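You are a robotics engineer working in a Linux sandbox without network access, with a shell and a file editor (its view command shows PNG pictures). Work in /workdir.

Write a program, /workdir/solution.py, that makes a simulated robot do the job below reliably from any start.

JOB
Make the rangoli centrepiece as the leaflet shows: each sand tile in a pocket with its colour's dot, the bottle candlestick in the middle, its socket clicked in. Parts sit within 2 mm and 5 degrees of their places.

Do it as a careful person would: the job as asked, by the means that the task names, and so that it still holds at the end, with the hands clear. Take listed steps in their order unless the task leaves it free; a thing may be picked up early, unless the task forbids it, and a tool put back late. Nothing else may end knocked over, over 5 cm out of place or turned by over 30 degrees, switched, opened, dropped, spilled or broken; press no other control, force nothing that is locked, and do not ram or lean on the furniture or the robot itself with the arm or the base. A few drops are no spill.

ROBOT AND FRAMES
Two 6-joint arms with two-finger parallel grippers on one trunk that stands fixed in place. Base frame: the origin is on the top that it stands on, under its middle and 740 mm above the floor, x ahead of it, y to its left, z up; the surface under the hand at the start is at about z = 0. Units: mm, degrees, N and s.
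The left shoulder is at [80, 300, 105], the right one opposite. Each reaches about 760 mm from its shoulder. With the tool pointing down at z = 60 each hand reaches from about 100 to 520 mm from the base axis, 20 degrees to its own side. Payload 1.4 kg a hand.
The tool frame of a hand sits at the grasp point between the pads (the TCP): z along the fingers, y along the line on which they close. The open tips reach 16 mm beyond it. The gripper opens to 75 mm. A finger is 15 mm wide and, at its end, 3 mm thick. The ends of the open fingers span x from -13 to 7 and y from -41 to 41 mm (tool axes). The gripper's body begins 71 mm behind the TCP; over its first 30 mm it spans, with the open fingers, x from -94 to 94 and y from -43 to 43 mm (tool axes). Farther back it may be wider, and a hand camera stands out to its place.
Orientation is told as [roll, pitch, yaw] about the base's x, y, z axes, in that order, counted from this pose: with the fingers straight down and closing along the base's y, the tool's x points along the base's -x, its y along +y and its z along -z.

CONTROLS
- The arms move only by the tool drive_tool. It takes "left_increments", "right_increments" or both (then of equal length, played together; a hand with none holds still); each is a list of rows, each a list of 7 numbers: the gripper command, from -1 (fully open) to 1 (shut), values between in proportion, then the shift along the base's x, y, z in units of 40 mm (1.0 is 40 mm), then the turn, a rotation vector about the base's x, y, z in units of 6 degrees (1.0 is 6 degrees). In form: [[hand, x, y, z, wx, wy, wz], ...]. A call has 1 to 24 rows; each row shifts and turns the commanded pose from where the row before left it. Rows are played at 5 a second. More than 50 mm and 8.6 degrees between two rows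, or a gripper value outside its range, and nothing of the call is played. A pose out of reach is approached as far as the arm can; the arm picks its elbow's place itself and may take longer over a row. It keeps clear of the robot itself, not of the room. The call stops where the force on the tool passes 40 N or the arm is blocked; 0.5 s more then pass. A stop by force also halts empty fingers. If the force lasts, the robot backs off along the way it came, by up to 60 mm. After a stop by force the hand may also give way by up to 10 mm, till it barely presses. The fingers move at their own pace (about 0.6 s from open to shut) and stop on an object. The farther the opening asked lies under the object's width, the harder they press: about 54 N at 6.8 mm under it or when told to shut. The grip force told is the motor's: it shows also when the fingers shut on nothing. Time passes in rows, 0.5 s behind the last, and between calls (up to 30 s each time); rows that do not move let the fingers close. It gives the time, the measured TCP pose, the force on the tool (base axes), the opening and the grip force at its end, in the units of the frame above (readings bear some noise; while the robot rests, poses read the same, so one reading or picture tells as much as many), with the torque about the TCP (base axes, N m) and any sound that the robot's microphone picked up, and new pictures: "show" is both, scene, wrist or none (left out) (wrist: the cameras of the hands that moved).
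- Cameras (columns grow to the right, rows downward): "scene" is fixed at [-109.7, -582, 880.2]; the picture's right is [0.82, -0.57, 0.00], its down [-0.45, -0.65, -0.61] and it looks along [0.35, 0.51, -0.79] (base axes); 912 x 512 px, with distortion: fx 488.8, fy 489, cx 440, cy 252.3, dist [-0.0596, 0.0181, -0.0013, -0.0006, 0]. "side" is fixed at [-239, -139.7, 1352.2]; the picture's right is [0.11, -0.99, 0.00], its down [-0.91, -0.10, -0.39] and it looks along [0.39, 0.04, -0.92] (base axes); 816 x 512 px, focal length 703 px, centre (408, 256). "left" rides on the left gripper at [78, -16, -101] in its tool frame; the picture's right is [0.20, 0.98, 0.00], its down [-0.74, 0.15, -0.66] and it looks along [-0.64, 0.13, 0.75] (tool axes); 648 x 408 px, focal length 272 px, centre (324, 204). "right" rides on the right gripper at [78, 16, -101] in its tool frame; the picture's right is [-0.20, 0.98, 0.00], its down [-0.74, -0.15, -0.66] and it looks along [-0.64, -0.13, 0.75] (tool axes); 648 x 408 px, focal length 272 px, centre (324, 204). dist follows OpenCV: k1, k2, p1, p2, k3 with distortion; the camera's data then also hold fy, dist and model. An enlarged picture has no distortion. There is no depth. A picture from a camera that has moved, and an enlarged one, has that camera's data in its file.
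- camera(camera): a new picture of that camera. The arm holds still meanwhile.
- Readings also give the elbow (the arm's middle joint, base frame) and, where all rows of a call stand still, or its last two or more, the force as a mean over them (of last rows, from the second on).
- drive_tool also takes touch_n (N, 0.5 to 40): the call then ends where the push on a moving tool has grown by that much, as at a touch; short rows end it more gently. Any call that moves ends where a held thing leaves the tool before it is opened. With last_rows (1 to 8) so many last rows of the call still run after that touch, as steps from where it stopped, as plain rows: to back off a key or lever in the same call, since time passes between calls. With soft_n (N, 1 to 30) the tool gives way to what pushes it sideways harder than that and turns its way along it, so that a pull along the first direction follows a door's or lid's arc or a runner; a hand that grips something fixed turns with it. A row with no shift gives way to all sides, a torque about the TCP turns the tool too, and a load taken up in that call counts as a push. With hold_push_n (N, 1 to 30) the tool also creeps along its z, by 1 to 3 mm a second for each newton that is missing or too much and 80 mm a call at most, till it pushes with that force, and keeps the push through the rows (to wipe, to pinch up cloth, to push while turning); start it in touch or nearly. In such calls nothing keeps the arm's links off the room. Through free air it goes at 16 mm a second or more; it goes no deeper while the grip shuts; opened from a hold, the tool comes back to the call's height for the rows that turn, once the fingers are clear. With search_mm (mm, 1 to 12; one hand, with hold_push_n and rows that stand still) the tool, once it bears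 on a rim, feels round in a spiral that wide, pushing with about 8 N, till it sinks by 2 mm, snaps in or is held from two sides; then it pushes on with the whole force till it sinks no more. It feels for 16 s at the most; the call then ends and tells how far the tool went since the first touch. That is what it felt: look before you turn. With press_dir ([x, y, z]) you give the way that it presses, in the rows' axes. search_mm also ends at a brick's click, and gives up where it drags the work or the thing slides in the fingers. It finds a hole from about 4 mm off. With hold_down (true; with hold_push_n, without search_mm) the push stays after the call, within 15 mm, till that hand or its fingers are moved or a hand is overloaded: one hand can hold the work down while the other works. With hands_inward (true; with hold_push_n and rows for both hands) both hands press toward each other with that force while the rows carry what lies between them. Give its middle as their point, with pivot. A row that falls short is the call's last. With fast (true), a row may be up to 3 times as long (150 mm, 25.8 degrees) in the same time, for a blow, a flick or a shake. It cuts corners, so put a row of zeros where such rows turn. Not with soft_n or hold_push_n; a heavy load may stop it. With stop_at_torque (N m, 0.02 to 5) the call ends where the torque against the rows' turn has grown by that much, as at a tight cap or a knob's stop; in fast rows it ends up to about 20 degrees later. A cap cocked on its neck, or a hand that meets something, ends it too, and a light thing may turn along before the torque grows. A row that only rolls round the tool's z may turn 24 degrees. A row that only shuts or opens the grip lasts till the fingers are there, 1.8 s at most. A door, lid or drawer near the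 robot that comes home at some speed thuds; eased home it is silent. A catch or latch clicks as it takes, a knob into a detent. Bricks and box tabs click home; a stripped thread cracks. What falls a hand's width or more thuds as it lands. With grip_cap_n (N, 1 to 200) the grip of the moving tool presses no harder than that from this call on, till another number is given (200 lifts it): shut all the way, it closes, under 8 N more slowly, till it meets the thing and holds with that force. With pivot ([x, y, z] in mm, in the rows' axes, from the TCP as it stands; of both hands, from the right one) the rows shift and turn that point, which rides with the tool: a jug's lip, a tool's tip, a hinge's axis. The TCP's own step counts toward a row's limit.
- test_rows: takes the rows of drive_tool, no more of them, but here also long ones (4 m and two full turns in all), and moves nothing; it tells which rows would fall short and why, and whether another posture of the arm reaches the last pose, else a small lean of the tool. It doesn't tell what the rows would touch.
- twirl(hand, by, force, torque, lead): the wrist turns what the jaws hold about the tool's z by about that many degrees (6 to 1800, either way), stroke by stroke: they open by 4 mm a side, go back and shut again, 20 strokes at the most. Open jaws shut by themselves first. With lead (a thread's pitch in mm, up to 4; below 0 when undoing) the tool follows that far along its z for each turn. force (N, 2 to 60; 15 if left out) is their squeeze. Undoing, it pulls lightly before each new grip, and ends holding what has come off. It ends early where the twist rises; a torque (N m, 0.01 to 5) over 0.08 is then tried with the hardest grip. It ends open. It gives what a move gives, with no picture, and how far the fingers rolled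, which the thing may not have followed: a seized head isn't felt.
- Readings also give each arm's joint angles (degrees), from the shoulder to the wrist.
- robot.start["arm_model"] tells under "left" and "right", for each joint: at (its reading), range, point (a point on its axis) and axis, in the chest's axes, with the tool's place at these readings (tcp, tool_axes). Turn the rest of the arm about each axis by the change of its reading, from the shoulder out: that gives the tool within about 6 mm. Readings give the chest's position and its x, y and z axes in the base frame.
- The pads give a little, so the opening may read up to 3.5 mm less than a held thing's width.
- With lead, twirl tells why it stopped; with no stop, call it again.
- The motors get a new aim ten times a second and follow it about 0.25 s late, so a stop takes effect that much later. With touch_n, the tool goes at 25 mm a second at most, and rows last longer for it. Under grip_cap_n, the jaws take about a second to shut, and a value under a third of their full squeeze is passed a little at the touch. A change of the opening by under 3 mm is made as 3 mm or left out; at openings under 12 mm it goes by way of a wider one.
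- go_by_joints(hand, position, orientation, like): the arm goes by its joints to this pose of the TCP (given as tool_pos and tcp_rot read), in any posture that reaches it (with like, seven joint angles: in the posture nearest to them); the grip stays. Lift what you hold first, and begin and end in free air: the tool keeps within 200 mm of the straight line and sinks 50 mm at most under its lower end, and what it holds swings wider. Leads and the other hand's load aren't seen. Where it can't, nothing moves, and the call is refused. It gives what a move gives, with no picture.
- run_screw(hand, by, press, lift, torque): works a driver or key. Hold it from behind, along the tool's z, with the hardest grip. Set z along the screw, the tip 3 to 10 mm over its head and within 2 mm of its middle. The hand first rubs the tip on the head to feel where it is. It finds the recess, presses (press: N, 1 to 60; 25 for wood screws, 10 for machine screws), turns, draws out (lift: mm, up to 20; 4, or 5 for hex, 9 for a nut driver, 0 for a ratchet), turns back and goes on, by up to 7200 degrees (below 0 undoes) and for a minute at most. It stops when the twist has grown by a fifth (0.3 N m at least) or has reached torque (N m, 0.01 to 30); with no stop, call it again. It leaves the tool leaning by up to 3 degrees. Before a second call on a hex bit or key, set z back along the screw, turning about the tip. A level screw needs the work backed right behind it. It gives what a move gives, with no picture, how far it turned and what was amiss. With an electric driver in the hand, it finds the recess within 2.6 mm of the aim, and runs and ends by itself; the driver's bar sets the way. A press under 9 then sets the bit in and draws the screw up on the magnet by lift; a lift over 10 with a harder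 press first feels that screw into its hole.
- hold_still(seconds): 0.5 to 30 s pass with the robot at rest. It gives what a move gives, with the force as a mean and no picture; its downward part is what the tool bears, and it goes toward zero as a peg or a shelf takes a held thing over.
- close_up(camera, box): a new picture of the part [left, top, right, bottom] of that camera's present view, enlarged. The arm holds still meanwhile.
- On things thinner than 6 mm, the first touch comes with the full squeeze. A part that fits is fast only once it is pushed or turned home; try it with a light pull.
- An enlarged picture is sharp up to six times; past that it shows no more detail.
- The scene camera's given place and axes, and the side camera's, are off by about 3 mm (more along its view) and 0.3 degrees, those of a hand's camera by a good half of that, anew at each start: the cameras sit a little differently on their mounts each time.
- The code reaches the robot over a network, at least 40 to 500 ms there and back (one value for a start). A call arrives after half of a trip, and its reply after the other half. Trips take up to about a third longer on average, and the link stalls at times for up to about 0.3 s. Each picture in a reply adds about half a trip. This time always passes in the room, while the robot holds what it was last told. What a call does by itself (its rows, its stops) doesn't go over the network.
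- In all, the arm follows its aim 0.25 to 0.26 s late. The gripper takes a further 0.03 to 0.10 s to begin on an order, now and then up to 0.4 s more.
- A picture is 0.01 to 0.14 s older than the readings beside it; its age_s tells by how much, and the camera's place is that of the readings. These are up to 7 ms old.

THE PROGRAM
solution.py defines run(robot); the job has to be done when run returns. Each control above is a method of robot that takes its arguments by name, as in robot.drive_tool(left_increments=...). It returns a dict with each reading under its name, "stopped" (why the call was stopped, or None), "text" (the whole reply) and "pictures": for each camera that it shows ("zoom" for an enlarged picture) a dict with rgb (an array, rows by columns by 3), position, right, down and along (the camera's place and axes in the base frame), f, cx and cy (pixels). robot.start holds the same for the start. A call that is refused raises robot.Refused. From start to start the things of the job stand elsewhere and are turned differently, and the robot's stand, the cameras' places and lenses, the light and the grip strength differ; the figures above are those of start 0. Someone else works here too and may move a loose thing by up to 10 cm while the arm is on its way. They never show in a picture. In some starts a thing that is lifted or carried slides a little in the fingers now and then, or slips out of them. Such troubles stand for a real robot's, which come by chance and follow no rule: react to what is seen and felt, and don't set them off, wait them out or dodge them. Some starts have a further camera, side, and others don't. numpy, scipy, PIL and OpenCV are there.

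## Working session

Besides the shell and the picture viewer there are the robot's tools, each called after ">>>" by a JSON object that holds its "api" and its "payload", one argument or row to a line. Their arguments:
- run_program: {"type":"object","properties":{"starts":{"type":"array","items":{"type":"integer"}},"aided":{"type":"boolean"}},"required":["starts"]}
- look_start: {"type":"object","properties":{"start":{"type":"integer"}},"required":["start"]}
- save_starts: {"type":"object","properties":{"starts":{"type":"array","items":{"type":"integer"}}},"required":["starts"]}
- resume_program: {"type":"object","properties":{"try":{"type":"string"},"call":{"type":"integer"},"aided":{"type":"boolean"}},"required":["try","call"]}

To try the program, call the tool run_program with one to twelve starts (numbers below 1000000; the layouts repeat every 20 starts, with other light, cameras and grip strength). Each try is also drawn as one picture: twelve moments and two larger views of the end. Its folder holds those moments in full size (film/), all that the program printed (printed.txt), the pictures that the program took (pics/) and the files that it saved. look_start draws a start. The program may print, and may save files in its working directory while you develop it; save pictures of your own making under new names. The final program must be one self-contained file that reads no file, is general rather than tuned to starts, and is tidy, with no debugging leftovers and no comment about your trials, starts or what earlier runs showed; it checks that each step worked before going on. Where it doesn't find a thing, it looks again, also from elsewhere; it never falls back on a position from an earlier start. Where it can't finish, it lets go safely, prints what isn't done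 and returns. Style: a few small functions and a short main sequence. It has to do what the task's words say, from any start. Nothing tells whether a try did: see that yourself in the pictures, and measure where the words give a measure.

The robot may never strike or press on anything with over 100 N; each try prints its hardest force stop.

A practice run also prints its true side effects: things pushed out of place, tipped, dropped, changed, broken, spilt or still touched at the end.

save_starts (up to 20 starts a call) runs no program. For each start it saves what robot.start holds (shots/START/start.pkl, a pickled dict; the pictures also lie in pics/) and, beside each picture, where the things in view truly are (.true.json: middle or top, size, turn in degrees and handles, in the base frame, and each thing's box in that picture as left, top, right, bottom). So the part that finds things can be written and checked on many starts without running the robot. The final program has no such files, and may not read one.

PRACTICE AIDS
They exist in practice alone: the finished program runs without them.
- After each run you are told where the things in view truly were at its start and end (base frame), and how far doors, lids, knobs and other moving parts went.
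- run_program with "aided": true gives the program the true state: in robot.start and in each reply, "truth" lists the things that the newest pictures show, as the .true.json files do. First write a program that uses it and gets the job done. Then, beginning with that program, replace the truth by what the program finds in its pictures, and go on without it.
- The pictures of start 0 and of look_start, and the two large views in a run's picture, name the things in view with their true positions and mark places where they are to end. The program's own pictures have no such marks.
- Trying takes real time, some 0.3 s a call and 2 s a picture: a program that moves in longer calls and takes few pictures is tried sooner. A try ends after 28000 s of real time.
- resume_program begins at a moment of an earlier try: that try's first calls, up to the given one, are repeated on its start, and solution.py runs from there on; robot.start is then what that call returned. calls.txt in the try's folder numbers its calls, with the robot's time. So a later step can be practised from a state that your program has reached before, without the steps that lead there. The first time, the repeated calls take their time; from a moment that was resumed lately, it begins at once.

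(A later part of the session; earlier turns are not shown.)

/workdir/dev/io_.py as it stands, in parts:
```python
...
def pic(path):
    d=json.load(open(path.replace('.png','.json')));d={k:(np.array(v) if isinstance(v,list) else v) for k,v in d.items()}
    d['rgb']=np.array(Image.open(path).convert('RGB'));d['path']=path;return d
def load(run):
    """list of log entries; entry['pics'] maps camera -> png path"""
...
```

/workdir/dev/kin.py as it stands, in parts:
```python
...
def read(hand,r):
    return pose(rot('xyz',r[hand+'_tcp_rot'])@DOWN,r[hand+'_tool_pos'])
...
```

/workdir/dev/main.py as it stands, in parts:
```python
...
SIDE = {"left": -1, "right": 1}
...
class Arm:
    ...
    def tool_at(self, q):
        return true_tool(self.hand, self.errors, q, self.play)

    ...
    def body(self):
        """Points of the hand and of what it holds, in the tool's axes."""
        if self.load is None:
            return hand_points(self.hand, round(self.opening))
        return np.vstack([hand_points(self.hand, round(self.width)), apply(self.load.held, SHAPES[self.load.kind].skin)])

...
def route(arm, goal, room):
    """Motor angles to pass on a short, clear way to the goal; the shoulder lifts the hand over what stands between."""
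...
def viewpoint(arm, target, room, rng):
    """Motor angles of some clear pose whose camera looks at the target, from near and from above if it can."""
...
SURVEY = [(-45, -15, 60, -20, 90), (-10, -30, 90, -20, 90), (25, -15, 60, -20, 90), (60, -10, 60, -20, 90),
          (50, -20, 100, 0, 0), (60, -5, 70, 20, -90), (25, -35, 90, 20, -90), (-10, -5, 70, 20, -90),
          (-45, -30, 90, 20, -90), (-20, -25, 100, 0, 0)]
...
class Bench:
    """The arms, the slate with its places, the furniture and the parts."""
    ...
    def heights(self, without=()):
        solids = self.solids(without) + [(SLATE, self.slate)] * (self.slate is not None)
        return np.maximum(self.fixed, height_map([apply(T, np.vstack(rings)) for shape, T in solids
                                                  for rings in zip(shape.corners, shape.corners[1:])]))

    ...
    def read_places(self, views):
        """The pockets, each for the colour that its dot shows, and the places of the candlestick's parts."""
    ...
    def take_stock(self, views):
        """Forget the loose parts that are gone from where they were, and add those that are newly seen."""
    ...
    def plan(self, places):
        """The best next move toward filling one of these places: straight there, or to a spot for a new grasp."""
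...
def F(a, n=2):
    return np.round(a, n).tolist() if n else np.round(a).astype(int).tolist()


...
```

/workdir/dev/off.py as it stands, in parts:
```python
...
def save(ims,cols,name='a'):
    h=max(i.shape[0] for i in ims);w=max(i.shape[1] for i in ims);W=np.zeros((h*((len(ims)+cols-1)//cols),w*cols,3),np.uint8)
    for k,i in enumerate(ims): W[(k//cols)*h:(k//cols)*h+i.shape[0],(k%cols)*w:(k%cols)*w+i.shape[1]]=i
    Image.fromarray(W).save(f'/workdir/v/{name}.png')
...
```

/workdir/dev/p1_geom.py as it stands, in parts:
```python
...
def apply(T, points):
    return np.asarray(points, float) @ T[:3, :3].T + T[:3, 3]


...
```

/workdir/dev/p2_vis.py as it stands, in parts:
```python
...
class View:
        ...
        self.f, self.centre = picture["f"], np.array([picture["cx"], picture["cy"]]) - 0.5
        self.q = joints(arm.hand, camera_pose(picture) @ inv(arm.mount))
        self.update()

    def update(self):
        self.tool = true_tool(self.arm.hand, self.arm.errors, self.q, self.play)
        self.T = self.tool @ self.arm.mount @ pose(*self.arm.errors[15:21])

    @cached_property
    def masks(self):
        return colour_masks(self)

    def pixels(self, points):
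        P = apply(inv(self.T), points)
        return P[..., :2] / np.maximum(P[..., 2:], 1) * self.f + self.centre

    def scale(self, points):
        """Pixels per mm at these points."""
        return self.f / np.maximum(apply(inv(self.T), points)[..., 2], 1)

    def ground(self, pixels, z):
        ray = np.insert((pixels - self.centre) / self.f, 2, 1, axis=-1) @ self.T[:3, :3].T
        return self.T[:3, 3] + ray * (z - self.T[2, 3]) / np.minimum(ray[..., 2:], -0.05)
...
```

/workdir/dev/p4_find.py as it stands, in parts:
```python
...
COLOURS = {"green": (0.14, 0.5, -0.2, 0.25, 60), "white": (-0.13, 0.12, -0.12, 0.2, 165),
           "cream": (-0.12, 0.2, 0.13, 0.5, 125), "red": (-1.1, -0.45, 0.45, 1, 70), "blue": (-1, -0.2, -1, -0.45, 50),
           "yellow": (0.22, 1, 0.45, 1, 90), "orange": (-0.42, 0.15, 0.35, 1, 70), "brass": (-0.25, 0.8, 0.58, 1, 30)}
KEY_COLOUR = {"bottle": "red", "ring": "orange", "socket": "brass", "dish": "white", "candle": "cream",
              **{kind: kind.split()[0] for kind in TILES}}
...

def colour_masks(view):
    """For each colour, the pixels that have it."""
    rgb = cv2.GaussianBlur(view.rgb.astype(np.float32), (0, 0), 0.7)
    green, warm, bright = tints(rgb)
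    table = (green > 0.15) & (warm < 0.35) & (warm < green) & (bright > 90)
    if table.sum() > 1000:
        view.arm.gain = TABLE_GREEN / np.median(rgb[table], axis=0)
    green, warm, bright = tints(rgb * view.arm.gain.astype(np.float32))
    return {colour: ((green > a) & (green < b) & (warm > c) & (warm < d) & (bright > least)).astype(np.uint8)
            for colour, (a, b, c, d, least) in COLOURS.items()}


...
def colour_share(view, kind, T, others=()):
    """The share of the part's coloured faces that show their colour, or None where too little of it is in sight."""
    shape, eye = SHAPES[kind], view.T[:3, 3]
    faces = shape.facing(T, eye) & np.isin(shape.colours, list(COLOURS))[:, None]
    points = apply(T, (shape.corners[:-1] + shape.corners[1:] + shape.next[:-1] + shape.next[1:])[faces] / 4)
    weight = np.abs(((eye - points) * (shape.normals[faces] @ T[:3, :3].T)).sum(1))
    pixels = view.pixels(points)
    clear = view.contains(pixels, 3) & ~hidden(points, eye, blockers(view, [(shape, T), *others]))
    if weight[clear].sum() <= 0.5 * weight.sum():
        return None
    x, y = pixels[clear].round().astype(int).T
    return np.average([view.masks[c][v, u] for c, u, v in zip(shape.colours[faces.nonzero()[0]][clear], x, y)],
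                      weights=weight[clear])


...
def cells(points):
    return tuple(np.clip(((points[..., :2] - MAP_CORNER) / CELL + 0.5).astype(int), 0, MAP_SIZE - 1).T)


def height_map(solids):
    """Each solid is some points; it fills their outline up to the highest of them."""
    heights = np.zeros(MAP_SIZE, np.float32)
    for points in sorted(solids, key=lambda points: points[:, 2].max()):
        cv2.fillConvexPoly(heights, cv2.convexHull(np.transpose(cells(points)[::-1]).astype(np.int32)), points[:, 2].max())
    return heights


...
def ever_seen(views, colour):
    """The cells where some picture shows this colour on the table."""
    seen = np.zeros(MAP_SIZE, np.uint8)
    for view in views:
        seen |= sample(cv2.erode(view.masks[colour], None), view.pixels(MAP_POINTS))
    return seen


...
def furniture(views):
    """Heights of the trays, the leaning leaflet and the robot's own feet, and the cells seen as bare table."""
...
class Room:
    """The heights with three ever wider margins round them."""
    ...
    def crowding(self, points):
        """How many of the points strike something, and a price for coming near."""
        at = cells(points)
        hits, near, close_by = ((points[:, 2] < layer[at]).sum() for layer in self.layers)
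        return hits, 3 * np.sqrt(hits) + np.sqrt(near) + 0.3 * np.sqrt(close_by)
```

View /workdir/v/a.png

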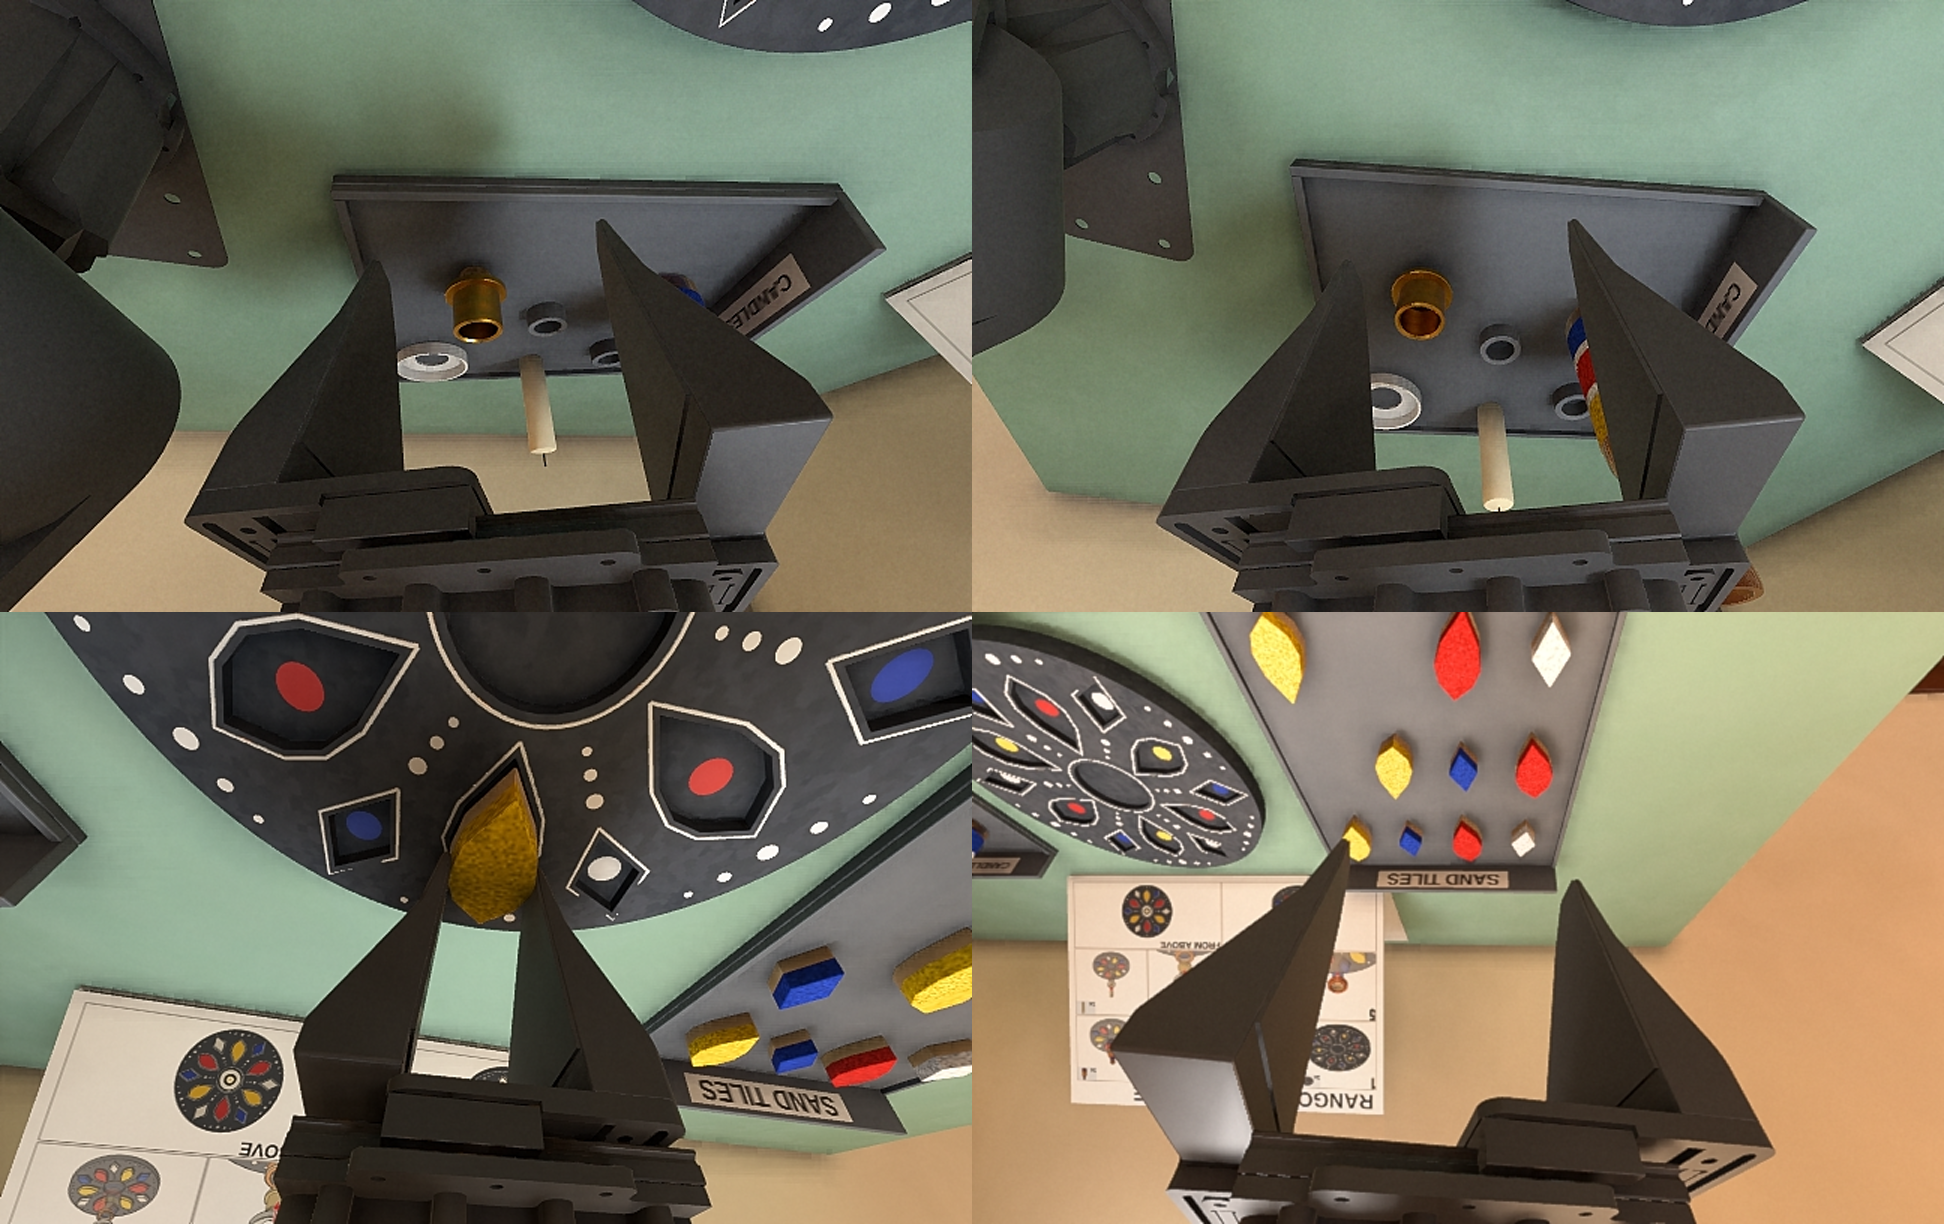

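```bash
cd /workdir/dev && python3 - <<'E'
s=open('p4_find.py').read()
s=s.replace('''        cv2.fillConvexPoly(heights, cv2.convexHull(np.transpose(cells(points)[::-1]).astype(np.int32)), points[:, 2].max())
''','''        outline = cv2.convexHull(np.column_stack(cells(points)[::-1]).astype(np.int32))
        cv2.fillConvexPoly(heights, outline, float(points[:, 2].max()))
''')
open('p4_find.py','w').write(s)
E
cat > t5.py <<'E'
from off import *
import pickle,time
D=pickle.load(open('surv.pkl','rb'));A,V,S=D[1]
for a in A.values(): a.gain=np.ones(3)
t=time.time();H,g=furniture(list(V.values()));print(time.time()-t)
L=load('007_start1');st=dict(L[0]['r']);st['pictures']={k:pic(v) for k,v in L[0]['pics'].items()}
b=Bench(SimpleNamespace(start=st));room=Room(b.heights())
for arm in b.arms[1:]:
    side=SIDE[arm.hand];arm.q=arm.rest
    for s in SURVEY:
        q=np.array([side*s[0],s[1],s[2],84,side*s[3],side*s[4]]);t=time.time();r=route(arm,q,room);arm.q=q
        print(s,room.crowding(apply(arm.tool_at(q),arm.body())),len(r),round(time.time()-t,2))
    t=time.time();print(viewpoint(arm,S[:3,3],room,b.rng),time.time()-t)
b.slate=S;b.fixed,b.green=H,g;b.places=b.read_places(list(V.values()));t=time.time();b.take_stock(list(V.values()));print(time.time()-t)
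print([(p.kind,F(p.T[:3,3],0),round(float(p.score),2)) for p in b.parts],[p.kind for p in b.places])
t=time.time();m=b.plan(b.places[:6]);print(m.part.kind,m.place,m.price,time.time()-t)
save([np.dstack([np.clip(b.heights()*5,0,255),g*80,0*g]).astype(np.uint8)[::-1,::-1]],1)
E
python3 t5.py
```

```text
2.0033679008483887
(-45, -15, 60, -20, 90) (np.int64(0), np.float64(0.0)) 1 0.08
(-10, -30, 90, -20, 90) (np.int64(0), np.float64(0.0)) 1 0.09
(25, -15, 60, -20, 90) (np.int64(0), np.float64(0.0)) 1 0.09
(60, -10, 60, -20, 90) (np.int64(0), np.float64(0.0)) 1 0.09
(50, -20, 100, 0, 0) (np.int64(0), np.float64(0.0)) 1 0.09
(60, -5, 70, 20, -90) (np.int64(0), np.float64(0.0)) 1 0.08
(25, -35, 90, 20, -90) (np.int64(0), np.float64(0.0)) 1 0.08
(-10, -5, 70, 20, -90) (np.int64(0), np.float64(0.0)) 1 0.08
(-45, -30, 90, 20, -90) (np.int64(0), np.float64(0.0)) 2 0.09
(-20, -25, 100, 0, 0) (np.int64(0), np.float64(0.0)) 1 0.07
[  47.75  -35.98  110.64   80.24   -3.23 -101.37] 0.25695252418518066
4.598311424255371
[('red petal', [183, 121, 1], 0.96), ('yellow petal', [412, 88, 7], 0.95), ('red petal', [443, 212, 2], 0.95), ('ring', [264, -368, 2], 0.94), ('blue diamond', [356, 215, 3], 0.93), ('blue diamond', [339, 74, 7], 0.93), ('red petal', [357, 273, 3], 0.92), ('yellow petal', [268, 110, 8], 0.92), ('yellow petal', [351, 157, 7], 0.91), ('bottle', [495, -402, -3], 0.69), ('blue diamond', [473, 4, -3], 0.88), ('candle', [302, -470, 8], 0.85), ('socket', [370, -501, 0], 0.78), ('white diamond', [442, 269, 6], 0.76), ('white diamond', [260, 273, 2], 0.75), ('dish', [224, -462, 8], 0.73), ('white diamond', [198, 190, 1], 0.7)] ['red petal', 'yellow petal', 'red petal', 'yellow petal', 'red petal', 'yellow petal', 'blue diamond', 'white diamond', 'blue diamond', 'white diamond',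 'blue diamond', 'white diamond', 'bottle', 'ring', 'socket', 'dish', 'candle']
yellow petal namespace(kind='yellow petal', T=array([[ 0.5 , -0.87,  0.  , 35.  ],
       [ 0.87,  0.5 ,  0.  , 60.62],
       [ 0.  ,  0.  ,  1.  , -6.  ],
       [ 0.  ,  0.  ,  0.  ,  1.  ]]), slide=6) 4.191953111911424 0.27869129180908203
```

```bash
cd /workdir/dev && python3 - <<'E'
import re
s=open('p2_vis.py').read()
s=s.replace('''    @cached_property
    def masks(self):
        return colour_masks(self)
''','''    @cached_property
    def colours(self):
        return colour_bits(self)

    def mask(self, colour):
        return self.colours >> list(COLOURS).index(colour) & 1
''')
open('p2_vis.py','w').write(s)
s=open('p4_find.py').read()
s=s.replace('''def colour_masks(view):
    """For each colour, the pixels that have it."""''','''def colour_bits(view):
    """For each pixel, one bit for each colour that it may have."""''')
s=s.replace('''    return {colour: ((green > a) & (green < b) & (warm > c) & (warm < d) & (bright > least)).astype(np.uint8)
            for colour, (a, b, c, d, least) in COLOURS.items()}''','''    return np.packbits([(green > a) & (green < b) & (warm > c) & (warm < d) & (bright > least)
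                        for a, b, c, d, least in COLOURS.values()], axis=0, bitorder="little")[0]''')
s=s.replace('''    return np.average([view.masks[c][v, u] for c, u, v in zip(shape.colours[faces.nonzero()[0]][clear], x, y)],
                      weights=weight[clear])''','''    bits = [list(COLOURS).index(colour) for colour in shape.colours[faces.nonzero()[0]][clear]]
    return np.average(view.colours[y, x] >> bits & 1, weights=weight[clear])''')
s=re.sub(r'view\.masks\[(KEY_COLOUR\[kind\]|colour)\]',r'view.mask(\1)',s)
open('p4_find.py','w').write(s)
s=open('p7_job.py').read()
s=s.replace('view.masks[colour]','view.mask(colour)')
open('p7_job.py','w').write(s)
E
python3 t5.py | tail -8 | cut -c1-300; (for i in $(seq 1 200); do free -m | awk '/Mem/{print $3,$7}'; sleep 5; done > /tmp/mem.txt &)
```

```text
(-20, -25, 100, 0, 0) (np.int64(0), np.float64(0.0)) 1 0.07
[  47.75  -35.98  110.64   80.24   -3.23 -101.37] 0.2519228458404541
4.654423236846924
[('red petal', [183, 121, 1], 0.96), ('yellow petal', [412, 88, 7], 0.95), ('red petal', [443, 212, 2], 0.95), ('ring', [264, -368, 2], 0.94), ('blue diamond', [356, 215, 3], 0.93), ('blue diamond', [339, 74, 7], 0.93), ('red petal', [357, 273, 3], 0.92), ('yellow petal', [268, 110, 8], 0.92), ('yel
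yellow petal namespace(kind='yellow petal', T=array([[ 0.5 , -0.87,  0.  , 35.  ],
       [ 0.87,  0.5 ,  0.  , 60.62],
       [ 0.  ,  0.  ,  1.  , -6.  ],
       [ 0.  ,  0.  ,  0.  ,  1.  ]]), slide=6) 4.191953111911424 0.3089921474456787
```

>>> {"api": "run_program", "payload": {
  "starts": [0,4,7,8,12,17]
}}

```text
start 0: the program ran to its end; ended at 207 s after 89 calls; force stops 0; side effects: none; picture: runs/009_start0/film.png
truly, at the start (base frame, mm): rangoli slate middle [241.0, -96.0, 10.0], turned 93.0 degrees; red petal tile middle [257.0, 219.0, 15.0], turned -8.0 degrees; yellow petal tile middle [336.0, 154.0, 15.0], turned 28.0 degrees; red petal tile middle [441.0, 219.0, 15.0], turned 9.0 degrees; yellow petal tile middle [288.0, 96.0, 15.0], turned -10.0 degrees; red petal tile middle [320.0, 281.0, 15.0], turned -29.0 degrees; yellow petal tile middle [441.0, 103.0, 15.0], turned -8.0 degrees; blue diamond tile middle [362.0, 92.0, 15.0], turned 179.0 degrees; white diamond tile middle [189.0, 199.0, 9.0], turned 113.0 degrees; blue diamond tile middle [441.0, 161.0, 15.0], turned 6.0 degrees; white diamond tile middle [257.0, 161.0, 15.0], turned 3.0 degrees; blue diamond tile middle [179.0, 269.0, 9.0], turned -105.0 degrees; white diamond tile middle [419.0, 271.0, 15.0], turned -8.0 degrees; striped stubby bottle middle [344.0, -362.0, 81.0], turned -106.0 degrees; orange neck ring middle [471.0, -424.0, 6.0], turned -1.0 degrees; drip dish middle [224.0, -480.0, 12.0], turned 138.0 degrees
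truly, at the end (base frame, mm): rangoli slate middle [241.0, -96.0, 10.0], turned 93.0 degrees; red petal tile middle [257.0, 219.0, 15.0], turned -8.0 degrees; yellow petal tile middle [336.0, 154.0, 15.0], turned 28.0 degrees; red petal tile middle [441.0, 219.0, 15.0], turned 9.0 degrees; yellow petal tile middle [288.0, 96.0, 15.0], turned -10.0 degrees; red petal tile middle [320.0, 281.0, 15.0], turned -29.0 degrees; yellow petal tile middle [441.0, 103.0, 15.0], turned -8.0 degrees; blue diamond tile middle [362.0, 92.0, 15.0], turned 179.0 degrees; white diamond tile middle [189.0, 199.0, 9.0], turned 113.0 degrees; blue diamond tile middle [441.0, 161.0, 15.0], turned 6.0 degrees; white diamond tile middle [257.0, 161.0, 15.0], turned 3.0 degrees; blue diamond tile middle [179.0, 269.0, 9.0], turned -105.0 degrees; white diamond tile middle [419.0, 271.0, 15.0], turned -8.0 degrees; striped stubby bottle middle [344.0, -362.0, 81.0], turned -106.0 degrees; orange neck ring middle [471.0, -424.0, 6.0], turned -1.0 degrees; drip dish middle [224.0, -480.0, 12.0], turned 138.0 degrees
[64] cal 18 [237.45, -96.04, 20.0, 0.0, 0.0, 3.64] [0.92, 0.68, 2.01, 0.34, 0.35, 0.14]
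/workdir/dev/main.py:397: RuntimeWarning: invalid value encountered in divide
  strength *= mid / cv2.dilate(mid, np.ones((1, 7)))
[89] cal 28 [237.24, -95.69, 20.0, 0.0, 0.0, 3.66] [1.04, 1.06, 2.37, 0.41, 0.42, 0.17]
[89] parts [('bottle', [341, -360, 6], -3, np.float64(0.81)), ('blue diamond', [356, 93, 6], 0, np.float64(0.97)), ('red petal', [434, 219, 5], 9, np.float64(0.96)), ('blue diamond', [171, 269, -3], 75, np.float64(0.96)), ('yellow petal', [283, 92, 2], -9, np.float64(0.96)), ('white diamond', [251, 162, 9], 3, np.float64(0.95)), ('red petal', [314, 282, -1], -28, np.float64(0.95)), ('yellow petal', [333, 153, 3], 29, np.float64(0.95)), ('red petal', [250, 221, 5], -7, np.float64(0.95)), ('candle', [306, -470, 5], 0, np.float64(0.94)), ('blue diamond', [434, 165, 5], 11, np.float64(0.94)), ('white diamond', [416, 270, 2], 173, np.float64(0.94)), ('white diamond', [183, 198, 1], 113, np.float64(0.94)), ('ring', [473, -420, -4], 0, np.float64(0.94)), ('dish', [226, -475, 16], -1, np.float64(0.92)), ('yellow petal', [433, 104, 7], -7, np.float64(0.91)), ('socket', [221, -364, 3], 0, np.float64(0.89))]
[('bottle', [341, -360, 6]), ('blue diamond', [356, 93, 6]), ('red petal', [434, 219, 5]), ('blue diamond', [171, 269, -3]), ('yellow petal', [283, 92, 2]), ('white diamond', [251, 162, 9]), ('red petal', [314, 282, -1]), ('yellow petal', [333, 153, 3]), ('red petal', [250, 221, 5]), ('candle', [306, -470, 5]), ('blue diamond', [434, 165, 5]), ('white diamond', [416, 270, 2]), ('white diamond', [183, 198, 1]), ('ring', [473, -420, -4]), ('dish', [226, -475, 16]), ('yellow petal', [433, 104, 7]), ('socket', [221, -364, 3])] ['yellow petal', 'red petal', 'yellow petal', 'red petal', 'yellow petal', 'red petal', 'white diamond', 'blue diamond', 'white diamond', 'blue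 diamond', 'white diamond', 'blue diamond', 'bottle', 'ring', 'socket', 'dish', 'candle'] 42.361672389

start 4: the program crashed; ended at 400 s after 179 calls; force stops 0; side effects: none; picture: runs/009_start4/film.png
truly, at the start (base frame, mm): rangoli slate middle [269.0, -104.0, 10.0], turned -86.0 degrees; red petal tile middle [257.0, 214.0, 15.0], turned -4.0 degrees; yellow petal tile middle [353.0, 162.0, 15.0], turned 176.0 degrees; red petal tile middle [441.0, 226.0, 15.0], turned 13.0 degrees; yellow petal tile middle [265.0, 98.0, 15.0], turned 180.0 degrees; red petal tile middle [345.0, 278.0, 15.0], turned 13.0 degrees; yellow petal tile middle [448.0, 110.0, 15.0], turned -4.0 degrees; blue diamond tile middle [357.0, 104.0, 15.0], turned 7.0 degrees; white diamond tile middle [253.0, 272.0, 15.0], turned 10.0 degrees; blue diamond tile middle [515.0, 279.0, 9.0], turned 58.0 degrees; white diamond tile middle [261.0, 156.0, 15.0], turned 7.0 degrees; blue diamond tile middle [349.0, 220.0, 15.0], turned 10.0 degrees; white diamond tile middle [437.0, 284.0, 15.0], turned 0.0 degrees; striped stubby bottle middle [498.0, -389.0, 75.0], turned 41.0 degrees; orange neck ring middle [371.0, -342.0, 12.0], turned 1.0 degrees; drip dish middle [335.0, -439.0, 12.0], turned 38.0 degrees
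truly, at the end (base frame, mm): rangoli slate middle [269.0, -104.0, 10.0], turned -86.0 degrees; red petal tile middle [257.0, 214.0, 15.0], turned -4.0 degrees; yellow petal tile middle [353.0, 162.0, 15.0], turned 176.0 degrees; red petal tile middle [441.0, 226.0, 15.0], turned 13.0 degrees; yellow petal tile middle [265.0, 98.0, 15.0], turned 180.0 degrees; red petal tile middle [345.0, 278.0, 15.0], turned 13.0 degrees; yellow petal tile middle [448.0, 110.0, 15.0], turned -4.0 degrees; blue diamond tile middle [357.0, 104.0, 15.0], turned 7.0 degrees; white diamond tile middle [253.0, 272.0, 15.0], turned 10.0 degrees; blue diamond tile middle [515.0, 279.0, 9.0], turned 58.0 degrees; white diamond tile middle [261.0, 156.0, 15.0], turned 7.0 degrees; blue diamond tile middle [349.0, 220.0, 15.0], turned 10.0 degrees; white diamond tile middle [437.0, 284.0, 15.0], turned 0.0 degrees; striped stubby bottle middle [498.0, -389.0, 75.0], turned 41.0 degrees; orange neck ring middle [371.0, -342.0, 12.0], turned 1.0 degrees; drip dish middle [335.0, -439.0, 12.0], turned 38.0 degrees
/workdir/dev/main.py:397: RuntimeWarning: invalid value encountered in divide
  strength *= mid / cv2.dilate(mid, np.ones((1, 7)))
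[63] cal 17 [267.01, -98.34, 20.0, 0.0, 0.0, 4.68] [0.85, 0.68, 1.37, 0.31, 0.56, 0.21]
[88] cal 27 [267.23, -98.0, 20.0, 0.0, 0.0, 4.69] [1.02, 0.95, 1.56, 0.36, 0.59, 0.19]
[88] parts [('ring', [373, -332, 11], 2, np.float64(0.97)), ('yellow petal', [261, 100, 4], -179, np.float64(0.97)), ('white diamond', [435, 291, 1], 2, np.float64(0.97)), ('red petal', [340, 284, 3], 14, np.float64(0.97)), ('red petal', [250, 221, 6], -3, np.float64(0.96)), ('red petal', [439, 234, 0], 13, np.float64(0.96)), ('yellow petal', [347, 170, 8], 177, np.float64(0.96)), ('blue diamond', [345, 226, 3], 11, np.float64(0.96)), ('blue diamond', [354, 109, 3], 9, np.float64(0.95)), ('yellow petal', [441, 117, 7], -3, np.float64(0.95)), ('white diamond', [247, 278, 6], 9, np.float64(0.94)), ('white diamond', [256, 162, 9], 8, np.float64(0.93)), ('blue diamond', [497, -358, 0], 15, np.float64(0.75)), ('candle', [502, -289, -7], 0, np.float64(0.71)), ('dish', [335, -426, 9], 3, np.float64(0.68)), ('socket', [196, -431, 0], 0, np.float64(0.64))]
[88] search ['bottle']
[91] search ['bottle']
[93] search ['bottle']
[95] search ['bottle']
[97] search ['bottle']
[99] search ['bottle']
[101] search ['bottle']
[103] search ['bottle']
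[105] search ['bottle']
[107] search ['bottle']
[109] search ['bottle']
[150] search ['bottle']
[153] search ['bottle']
[155] search ['bottle']
[157] search ['bottle']
[159] search ['bottle']
[161] search ['bottle']
[163] search ['bottle']
[165] search ['bottle']
[167] search ['bottle']
[169] search ['bottle']
[171] search ['bottle']
[173] search ['bottle']
[176] gone blue diamond [497, -358, 0]
[176] search ['blue diamond', 'bottle']
Traceback (most recent call last):
  File "solution.py", line 10, in run
    bench.search()
    ~~~~~~~~~~~~^^
  File "/workdir/dev/main.py", line 926, in search
    raise Trouble("not found: " + ", ".join(lost))
main.Trouble: not found: blue diamond, bottle

start 7: the program crashed; ended at 113 s after 54 calls; force stops 0; side effects: none; picture: runs/009_start7/film.png
truly, at the start (base frame, mm): rangoli slate middle [322.0, -228.0, 10.0], turned -89.0 degrees; red petal tile middle [257.0, 119.0, 15.0], turned -8.0 degrees; yellow petal tile middle [349.0, 61.0, 15.0], turned 172.0 degrees; red petal tile middle [441.0, 119.0, 15.0], turned 9.0 degrees; yellow petal tile middle [238.0, -19.0, 15.0], turned 174.0 degrees; red petal tile middle [349.0, 177.0, 15.0], turned 9.0 degrees; yellow petal tile middle [441.0, 3.0, 15.0], turned -8.0 degrees; blue diamond tile middle [349.0, 3.0, 15.0], turned 3.0 degrees; white diamond tile middle [257.0, 177.0, 15.0], turned 6.0 degrees; blue diamond tile middle [486.0, -75.0, 9.0], turned 133.0 degrees; white diamond tile middle [264.0, 36.0, 15.0], turned 120.0 degrees; blue diamond tile middle [349.0, 119.0, 15.0], turned 6.0 degrees; white diamond tile middle [441.0, 177.0, 15.0], turned -4.0 degrees; striped stubby bottle middle [516.0, -509.0, 75.0], turned -118.0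 degrees; orange neck ring middle [233.0, -486.0, 12.0], turned 133.0 degrees; drip dish middle [250.0, -586.0, 12.0], turned -92.0 degrees
truly, at the end (base frame, mm): rangoli slate middle [322.0, -228.0, 10.0], turned -89.0 degrees; red petal tile middle [257.0, 119.0, 15.0], turned -8.0 degrees; yellow petal tile middle [349.0, 61.0, 15.0], turned 172.0 degrees; red petal tile middle [441.0, 119.0, 15.0], turned 9.0 degrees; yellow petal tile middle [238.0, -19.0, 15.0], turned 174.0 degrees; red petal tile middle [349.0, 177.0, 15.0], turned 9.0 degrees; yellow petal tile middle [441.0, 3.0, 15.0], turned -8.0 degrees; blue diamond tile middle [349.0, 3.0, 15.0], turned 3.0 degrees; white diamond tile middle [257.0, 177.0, 15.0], turned 6.0 degrees; blue diamond tile middle [486.0, -75.0, 9.0], turned 133.0 degrees; white diamond tile middle [264.0, 36.0, 15.0], turned 120.0 degrees; blue diamond tile middle [349.0, 119.0, 15.0], turned 6.0 degrees; white diamond tile middle [441.0, 177.0, 15.0], turned -4.0 degrees; striped stubby bottle middle [516.0, -509.0, 75.0], turned -118.0 degrees; orange neck ring middle [233.0, -486.0, 12.0], turned 133.0 degrees; drip dish middle [250.0, -586.0, 12.0], turned -92.0 degrees
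Traceback (most recent call last):
  File "solution.py", line 9, in run
    bench.explore()
    ~~~~~~~~~~~~~^^
  File "/workdir/dev/main.py", line 859, in explore
    views.append(self.look_at(arm, self.slate[:3, 3], apply(self.slate, disc(0, 0, 0, SLATE_RADIUS))))
                 ~~~~~~~~~~~~^^^^^^^^^^^^^^^^^^^^^^^^^^^^^^^^^^^^^^^^^^^^^^^^^^^^^^^^^^^^^^^^^^^^^^^^
  File "/workdir/dev/main.py", line 837, in look_at
    self.travel(arm, viewpoint(arm, target, Room(self.heights()), self.rng))
                     ~~~~~~~~~^^^^^^^^^^^^^^^^^^^^^^^^^^^^^^^^^^^^^^^^^^^^^
  File "/workdir/dev/main.py", line 744, in viewpoint
    raise Trouble(f"the {arm.hand} camera cannot be brought to see there")
main.Trouble: the right camera cannot be brought to see there

start 8: the program crashed; ended at 94 s after 53 calls; force stops 0; side effects: none; picture: runs/009_start8/film.png
truly, at the start (base frame, mm): rangoli slate middle [275.0, -218.0, 10.0], turned 87.0 degrees; red petal tile middle [257.0, 119.0, 15.0], turned -8.0 degrees; yellow petal tile middle [349.0, 61.0, 15.0], turned 172.0 degrees; red petal tile middle [447.0, 140.0, 15.0], turned 89.0 degrees; yellow petal tile middle [265.0, 10.0, 15.0], turned 22.0 degrees; red petal tile middle [337.0, 134.0, 15.0], turned -83.0 degrees; yellow petal tile middle [427.0, -2.0, 15.0], turned 75.0 degrees; blue diamond tile middle [473.0, -100.0, 9.0], turned -174.0 degrees; white diamond tile middle [235.0, 181.0, 15.0], turned 94.0 degrees; blue diamond tile middle [441.0, 61.0, 15.0], turned 6.0 degrees; white diamond tile middle [257.0, 61.0, 15.0], turned 3.0 degrees; blue diamond tile middle [347.0, 9.0, 15.0], turned 29.0 degrees; white diamond tile middle [144.0, 84.0, 9.0], turned -103.0 degrees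; striped stubby bottle middle [379.0, -501.0, 81.0], turned -24.0 degrees; orange neck ring middle [262.0, -458.0, 12.0], turned -92.0 degrees; drip dish middle [303.0, -587.0, 12.0], turned -75.0 degrees
truly, at the end (base frame, mm): rangoli slate middle [275.0, -218.0, 10.0], turned 87.0 degrees; red petal tile middle [257.0, 119.0, 15.0], turned -8.0 degrees; yellow petal tile middle [349.0, 61.0, 15.0], turned 172.0 degrees; red petal tile middle [447.0, 140.0, 15.0], turned 89.0 degrees; yellow petal tile middle [265.0, 10.0, 15.0], turned 22.0 degrees; red petal tile middle [337.0, 134.0, 15.0], turned -83.0 degrees; yellow petal tile middle [427.0, -2.0, 15.0], turned 75.0 degrees; blue diamond tile middle [473.0, -100.0, 9.0], turned -174.0 degrees; white diamond tile middle [235.0, 181.0, 15.0], turned 94.0 degrees; blue diamond tile middle [441.0, 61.0, 15.0], turned 6.0 degrees; white diamond tile middle [257.0, 61.0, 15.0], turned 3.0 degrees; blue diamond tile middle [347.0, 9.0, 15.0], turned 29.0 degrees; white diamond tile middle [144.0, 84.0, 9.0], turned -103.0 degrees; striped stubby bottle middle [379.0, -501.0, 81.0], turned -24.0 degrees; orange neck ring middle [262.0, -458.0, 12.0], turned -92.0 degrees; drip dish middle [303.0, -587.0, 12.0], turned -75.0 degrees
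Traceback (most recent call last):
  File "solution.py", line 9, in run
    bench.explore()
    ~~~~~~~~~~~~~^^
  File "/workdir/dev/main.py", line 859, in explore
    views.append(self.look_at(arm, self.slate[:3, 3], apply(self.slate, disc(0, 0, 0, SLATE_RADIUS))))
                 ~~~~~~~~~~~~^^^^^^^^^^^^^^^^^^^^^^^^^^^^^^^^^^^^^^^^^^^^^^^^^^^^^^^^^^^^^^^^^^^^^^^^
  File "/workdir/dev/main.py", line 837, in look_at
    self.travel(arm, viewpoint(arm, target, Room(self.heights()), self.rng))
                     ~~~~~~~~~^^^^^^^^^^^^^^^^^^^^^^^^^^^^^^^^^^^^^^^^^^^^^
  File "/workdir/dev/main.py", line 744, in viewpoint
    raise Trouble(f"the {arm.hand} camera cannot be brought to see there")
main.Trouble: the right camera cannot be brought to see there

start 12: the program crashed; ended at 124 s after 60 calls; force stops 0; side effects: none; picture: runs/009_start12/film.png
truly, at the start (base frame, mm): rangoli slate middle [275.0, -105.0, 10.0], turned -90.0 degrees; red petal tile middle [298.0, 202.0, 15.0], turned -136.0 degrees; yellow petal tile middle [149.0, 3.0, 9.0], turned -108.0 degrees; red petal tile middle [372.0, 223.0, 15.0], turned -99.0 degrees; yellow petal tile middle [237.0, 94.0, 15.0], turned 136.0 degrees; red petal tile middle [303.0, 283.0, 15.0], turned 8.0 degrees; yellow petal tile middle [392.0, 108.0, 15.0], turned -9.0 degrees; blue diamond tile middle [305.0, 99.0, 15.0], turned 30.0 degrees; white diamond tile middle [443.0, 19.0, 9.0], turned 27.0 degrees; blue diamond tile middle [430.0, 174.0, 15.0], turned -52.0 degrees; white diamond tile middle [428.0, 231.0, 15.0], turned -143.0 degrees; blue diamond tile middle [223.0, 163.0, 15.0], turned 131.0 degrees; white diamond tile middle [438.0, 285.0, 15.0], turned -92.0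 degrees; striped stubby bottle middle [304.0, -336.0, 81.0], turned -84.0 degrees; orange neck ring middle [435.0, -312.0, 6.0], turned 157.0 degrees; drip dish middle [222.0, -459.0, 12.0], turned 99.0 degrees
truly, at the end (base frame, mm): rangoli slate middle [275.0, -105.0, 10.0], turned -90.0 degrees; red petal tile middle [298.0, 202.0, 15.0], turned -136.0 degrees; yellow petal tile middle [149.0, 3.0, 9.0], turned -108.0 degrees; red petal tile middle [372.0, 223.0, 15.0], turned -99.0 degrees; yellow petal tile middle [237.0, 94.0, 15.0], turned 136.0 degrees; red petal tile middle [303.0, 283.0, 15.0], turned 8.0 degrees; yellow petal tile middle [392.0, 108.0, 15.0], turned -9.0 degrees; blue diamond tile middle [305.0, 99.0, 15.0], turned 30.0 degrees; white diamond tile middle [443.0, 19.0, 9.0], turned 27.0 degrees; blue diamond tile middle [430.0, 174.0, 15.0], turned -52.0 degrees; white diamond tile middle [428.0, 231.0, 15.0], turned -143.0 degrees; blue diamond tile middle [223.0, 163.0, 15.0], turned 131.0 degrees; white diamond tile middle [438.0, 285.0, 15.0], turned -92.0 degrees; striped stubby bottle middle [304.0, -336.0, 81.0], turned -84.0 degrees; orange neck ring middle [435.0, -312.0, 6.0], turned 157.0 degrees; drip dish middle [222.0, -459.0, 12.0], turned 99.0 degrees
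Traceback (most recent call last):
  File "solution.py", line 9, in run
    bench.explore()
    ~~~~~~~~~~~~~^^
  File "/workdir/dev/main.py", line 859, in explore
    views.append(self.look_at(arm, self.slate[:3, 3], apply(self.slate, disc(0, 0, 0, SLATE_RADIUS))))
                 ~~~~~~~~~~~~^^^^^^^^^^^^^^^^^^^^^^^^^^^^^^^^^^^^^^^^^^^^^^^^^^^^^^^^^^^^^^^^^^^^^^^^
  File "/workdir/dev/main.py", line 837, in look_at
    self.travel(arm, viewpoint(arm, target, Room(self.heights()), self.rng))
                     ~~~~~~~~~^^^^^^^^^^^^^^^^^^^^^^^^^^^^^^^^^^^^^^^^^^^^^
  File "/workdir/dev/main.py", line 744, in viewpoint
    raise Trouble(f"the {arm.hand} camera cannot be brought to see there")
main.Trouble: the right camera cannot be brought to see there

start 17: the program crashed; ended at 83 s after 43 calls; force stops 0; side effects: none; picture: runs/009_start17/film.png
truly, at the start (base frame, mm): rangoli slate middle [231.0, 91.0, 10.0], turned 87.0 degrees; red petal tile middle [222.0, 411.0, 15.0], turned -2.0 degrees; yellow petal tile middle [320.0, 363.0, 15.0], turned 178.0 degrees; red petal tile middle [405.0, 430.0, 15.0], turned 15.0 degrees; yellow petal tile middle [234.0, 296.0, 15.0], turned -178.0 degrees; red petal tile middle [308.0, 478.0, 15.0], turned 15.0 degrees; yellow petal tile middle [417.0, 314.0, 15.0], turned -2.0 degrees; blue diamond tile middle [325.0, 305.0, 15.0], turned 9.0 degrees; white diamond tile middle [207.0, 472.0, 15.0], turned -23.0 degrees; blue diamond tile middle [411.0, 372.0, 15.0], turned 12.0 degrees; white diamond tile middle [228.0, 354.0, 15.0], turned 9.0 degrees; blue diamond tile middle [314.0, 421.0, 15.0], turned 12.0 degrees; white diamond tile middle [489.0, 206.0, 9.0], turned -93.0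 degrees; striped stubby bottle middle [311.0, -134.0, 81.0], turned -87.0 degrees; orange neck ring middle [470.0, -192.0, 6.0], turned 77.0 degrees; drip dish middle [197.0, -255.0, 12.0], turned -87.0 degrees
truly, at the end (base frame, mm): rangoli slate middle [231.0, 91.0, 10.0], turned 87.0 degrees; red petal tile middle [222.0, 411.0, 15.0], turned -2.0 degrees; yellow petal tile middle [320.0, 363.0, 15.0], turned 178.0 degrees; red petal tile middle [405.0, 430.0, 15.0], turned 15.0 degrees; yellow petal tile middle [234.0, 296.0, 15.0], turned -178.0 degrees; red petal tile middle [308.0, 478.0, 15.0], turned 15.0 degrees; yellow petal tile middle [417.0, 314.0, 15.0], turned -2.0 degrees; blue diamond tile middle [325.0, 305.0, 15.0], turned 9.0 degrees; white diamond tile middle [207.0, 472.0, 15.0], turned -23.0 degrees; blue diamond tile middle [411.0, 372.0, 15.0], turned 12.0 degrees; white diamond tile middle [228.0, 354.0, 15.0], turned 9.0 degrees; blue diamond tile middle [314.0, 421.0, 15.0], turned 12.0 degrees; white diamond tile middle [489.0, 206.0, 9.0], turned -93.0 degrees; striped stubby bottle middle [311.0, -134.0, 81.0], turned -87.0 degrees; orange neck ring middle [470.0, -192.0, 6.0], turned 77.0 degrees; drip dish middle [197.0, -255.0, 12.0], turned -87.0 degrees
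Traceback (most recent call last):
  File "solution.py", line 9, in run
    bench.explore()
    ~~~~~~~~~~~~~^^
  File "/workdir/dev/main.py", line 859, in explore
    views.append(self.look_at(arm, self.slate[:3, 3], apply(self.slate, disc(0, 0, 0, SLATE_RADIUS))))
                 ~~~~~~~~~~~~^^^^^^^^^^^^^^^^^^^^^^^^^^^^^^^^^^^^^^^^^^^^^^^^^^^^^^^^^^^^^^^^^^^^^^^^
  File "/workdir/dev/main.py", line 837, in look_at
    self.travel(arm, viewpoint(arm, target, Room(self.heights()), self.rng))
                     ~~~~~~~~~^^^^^^^^^^^^^^^^^^^^^^^^^^^^^^^^^^^^^^^^^^^^^
  File "/workdir/dev/main.py", line 744, in viewpoint
    raise Trouble(f"the {arm.hand} camera cannot be brought to see there")
main.Trouble: the left camera cannot be brought to see there
```

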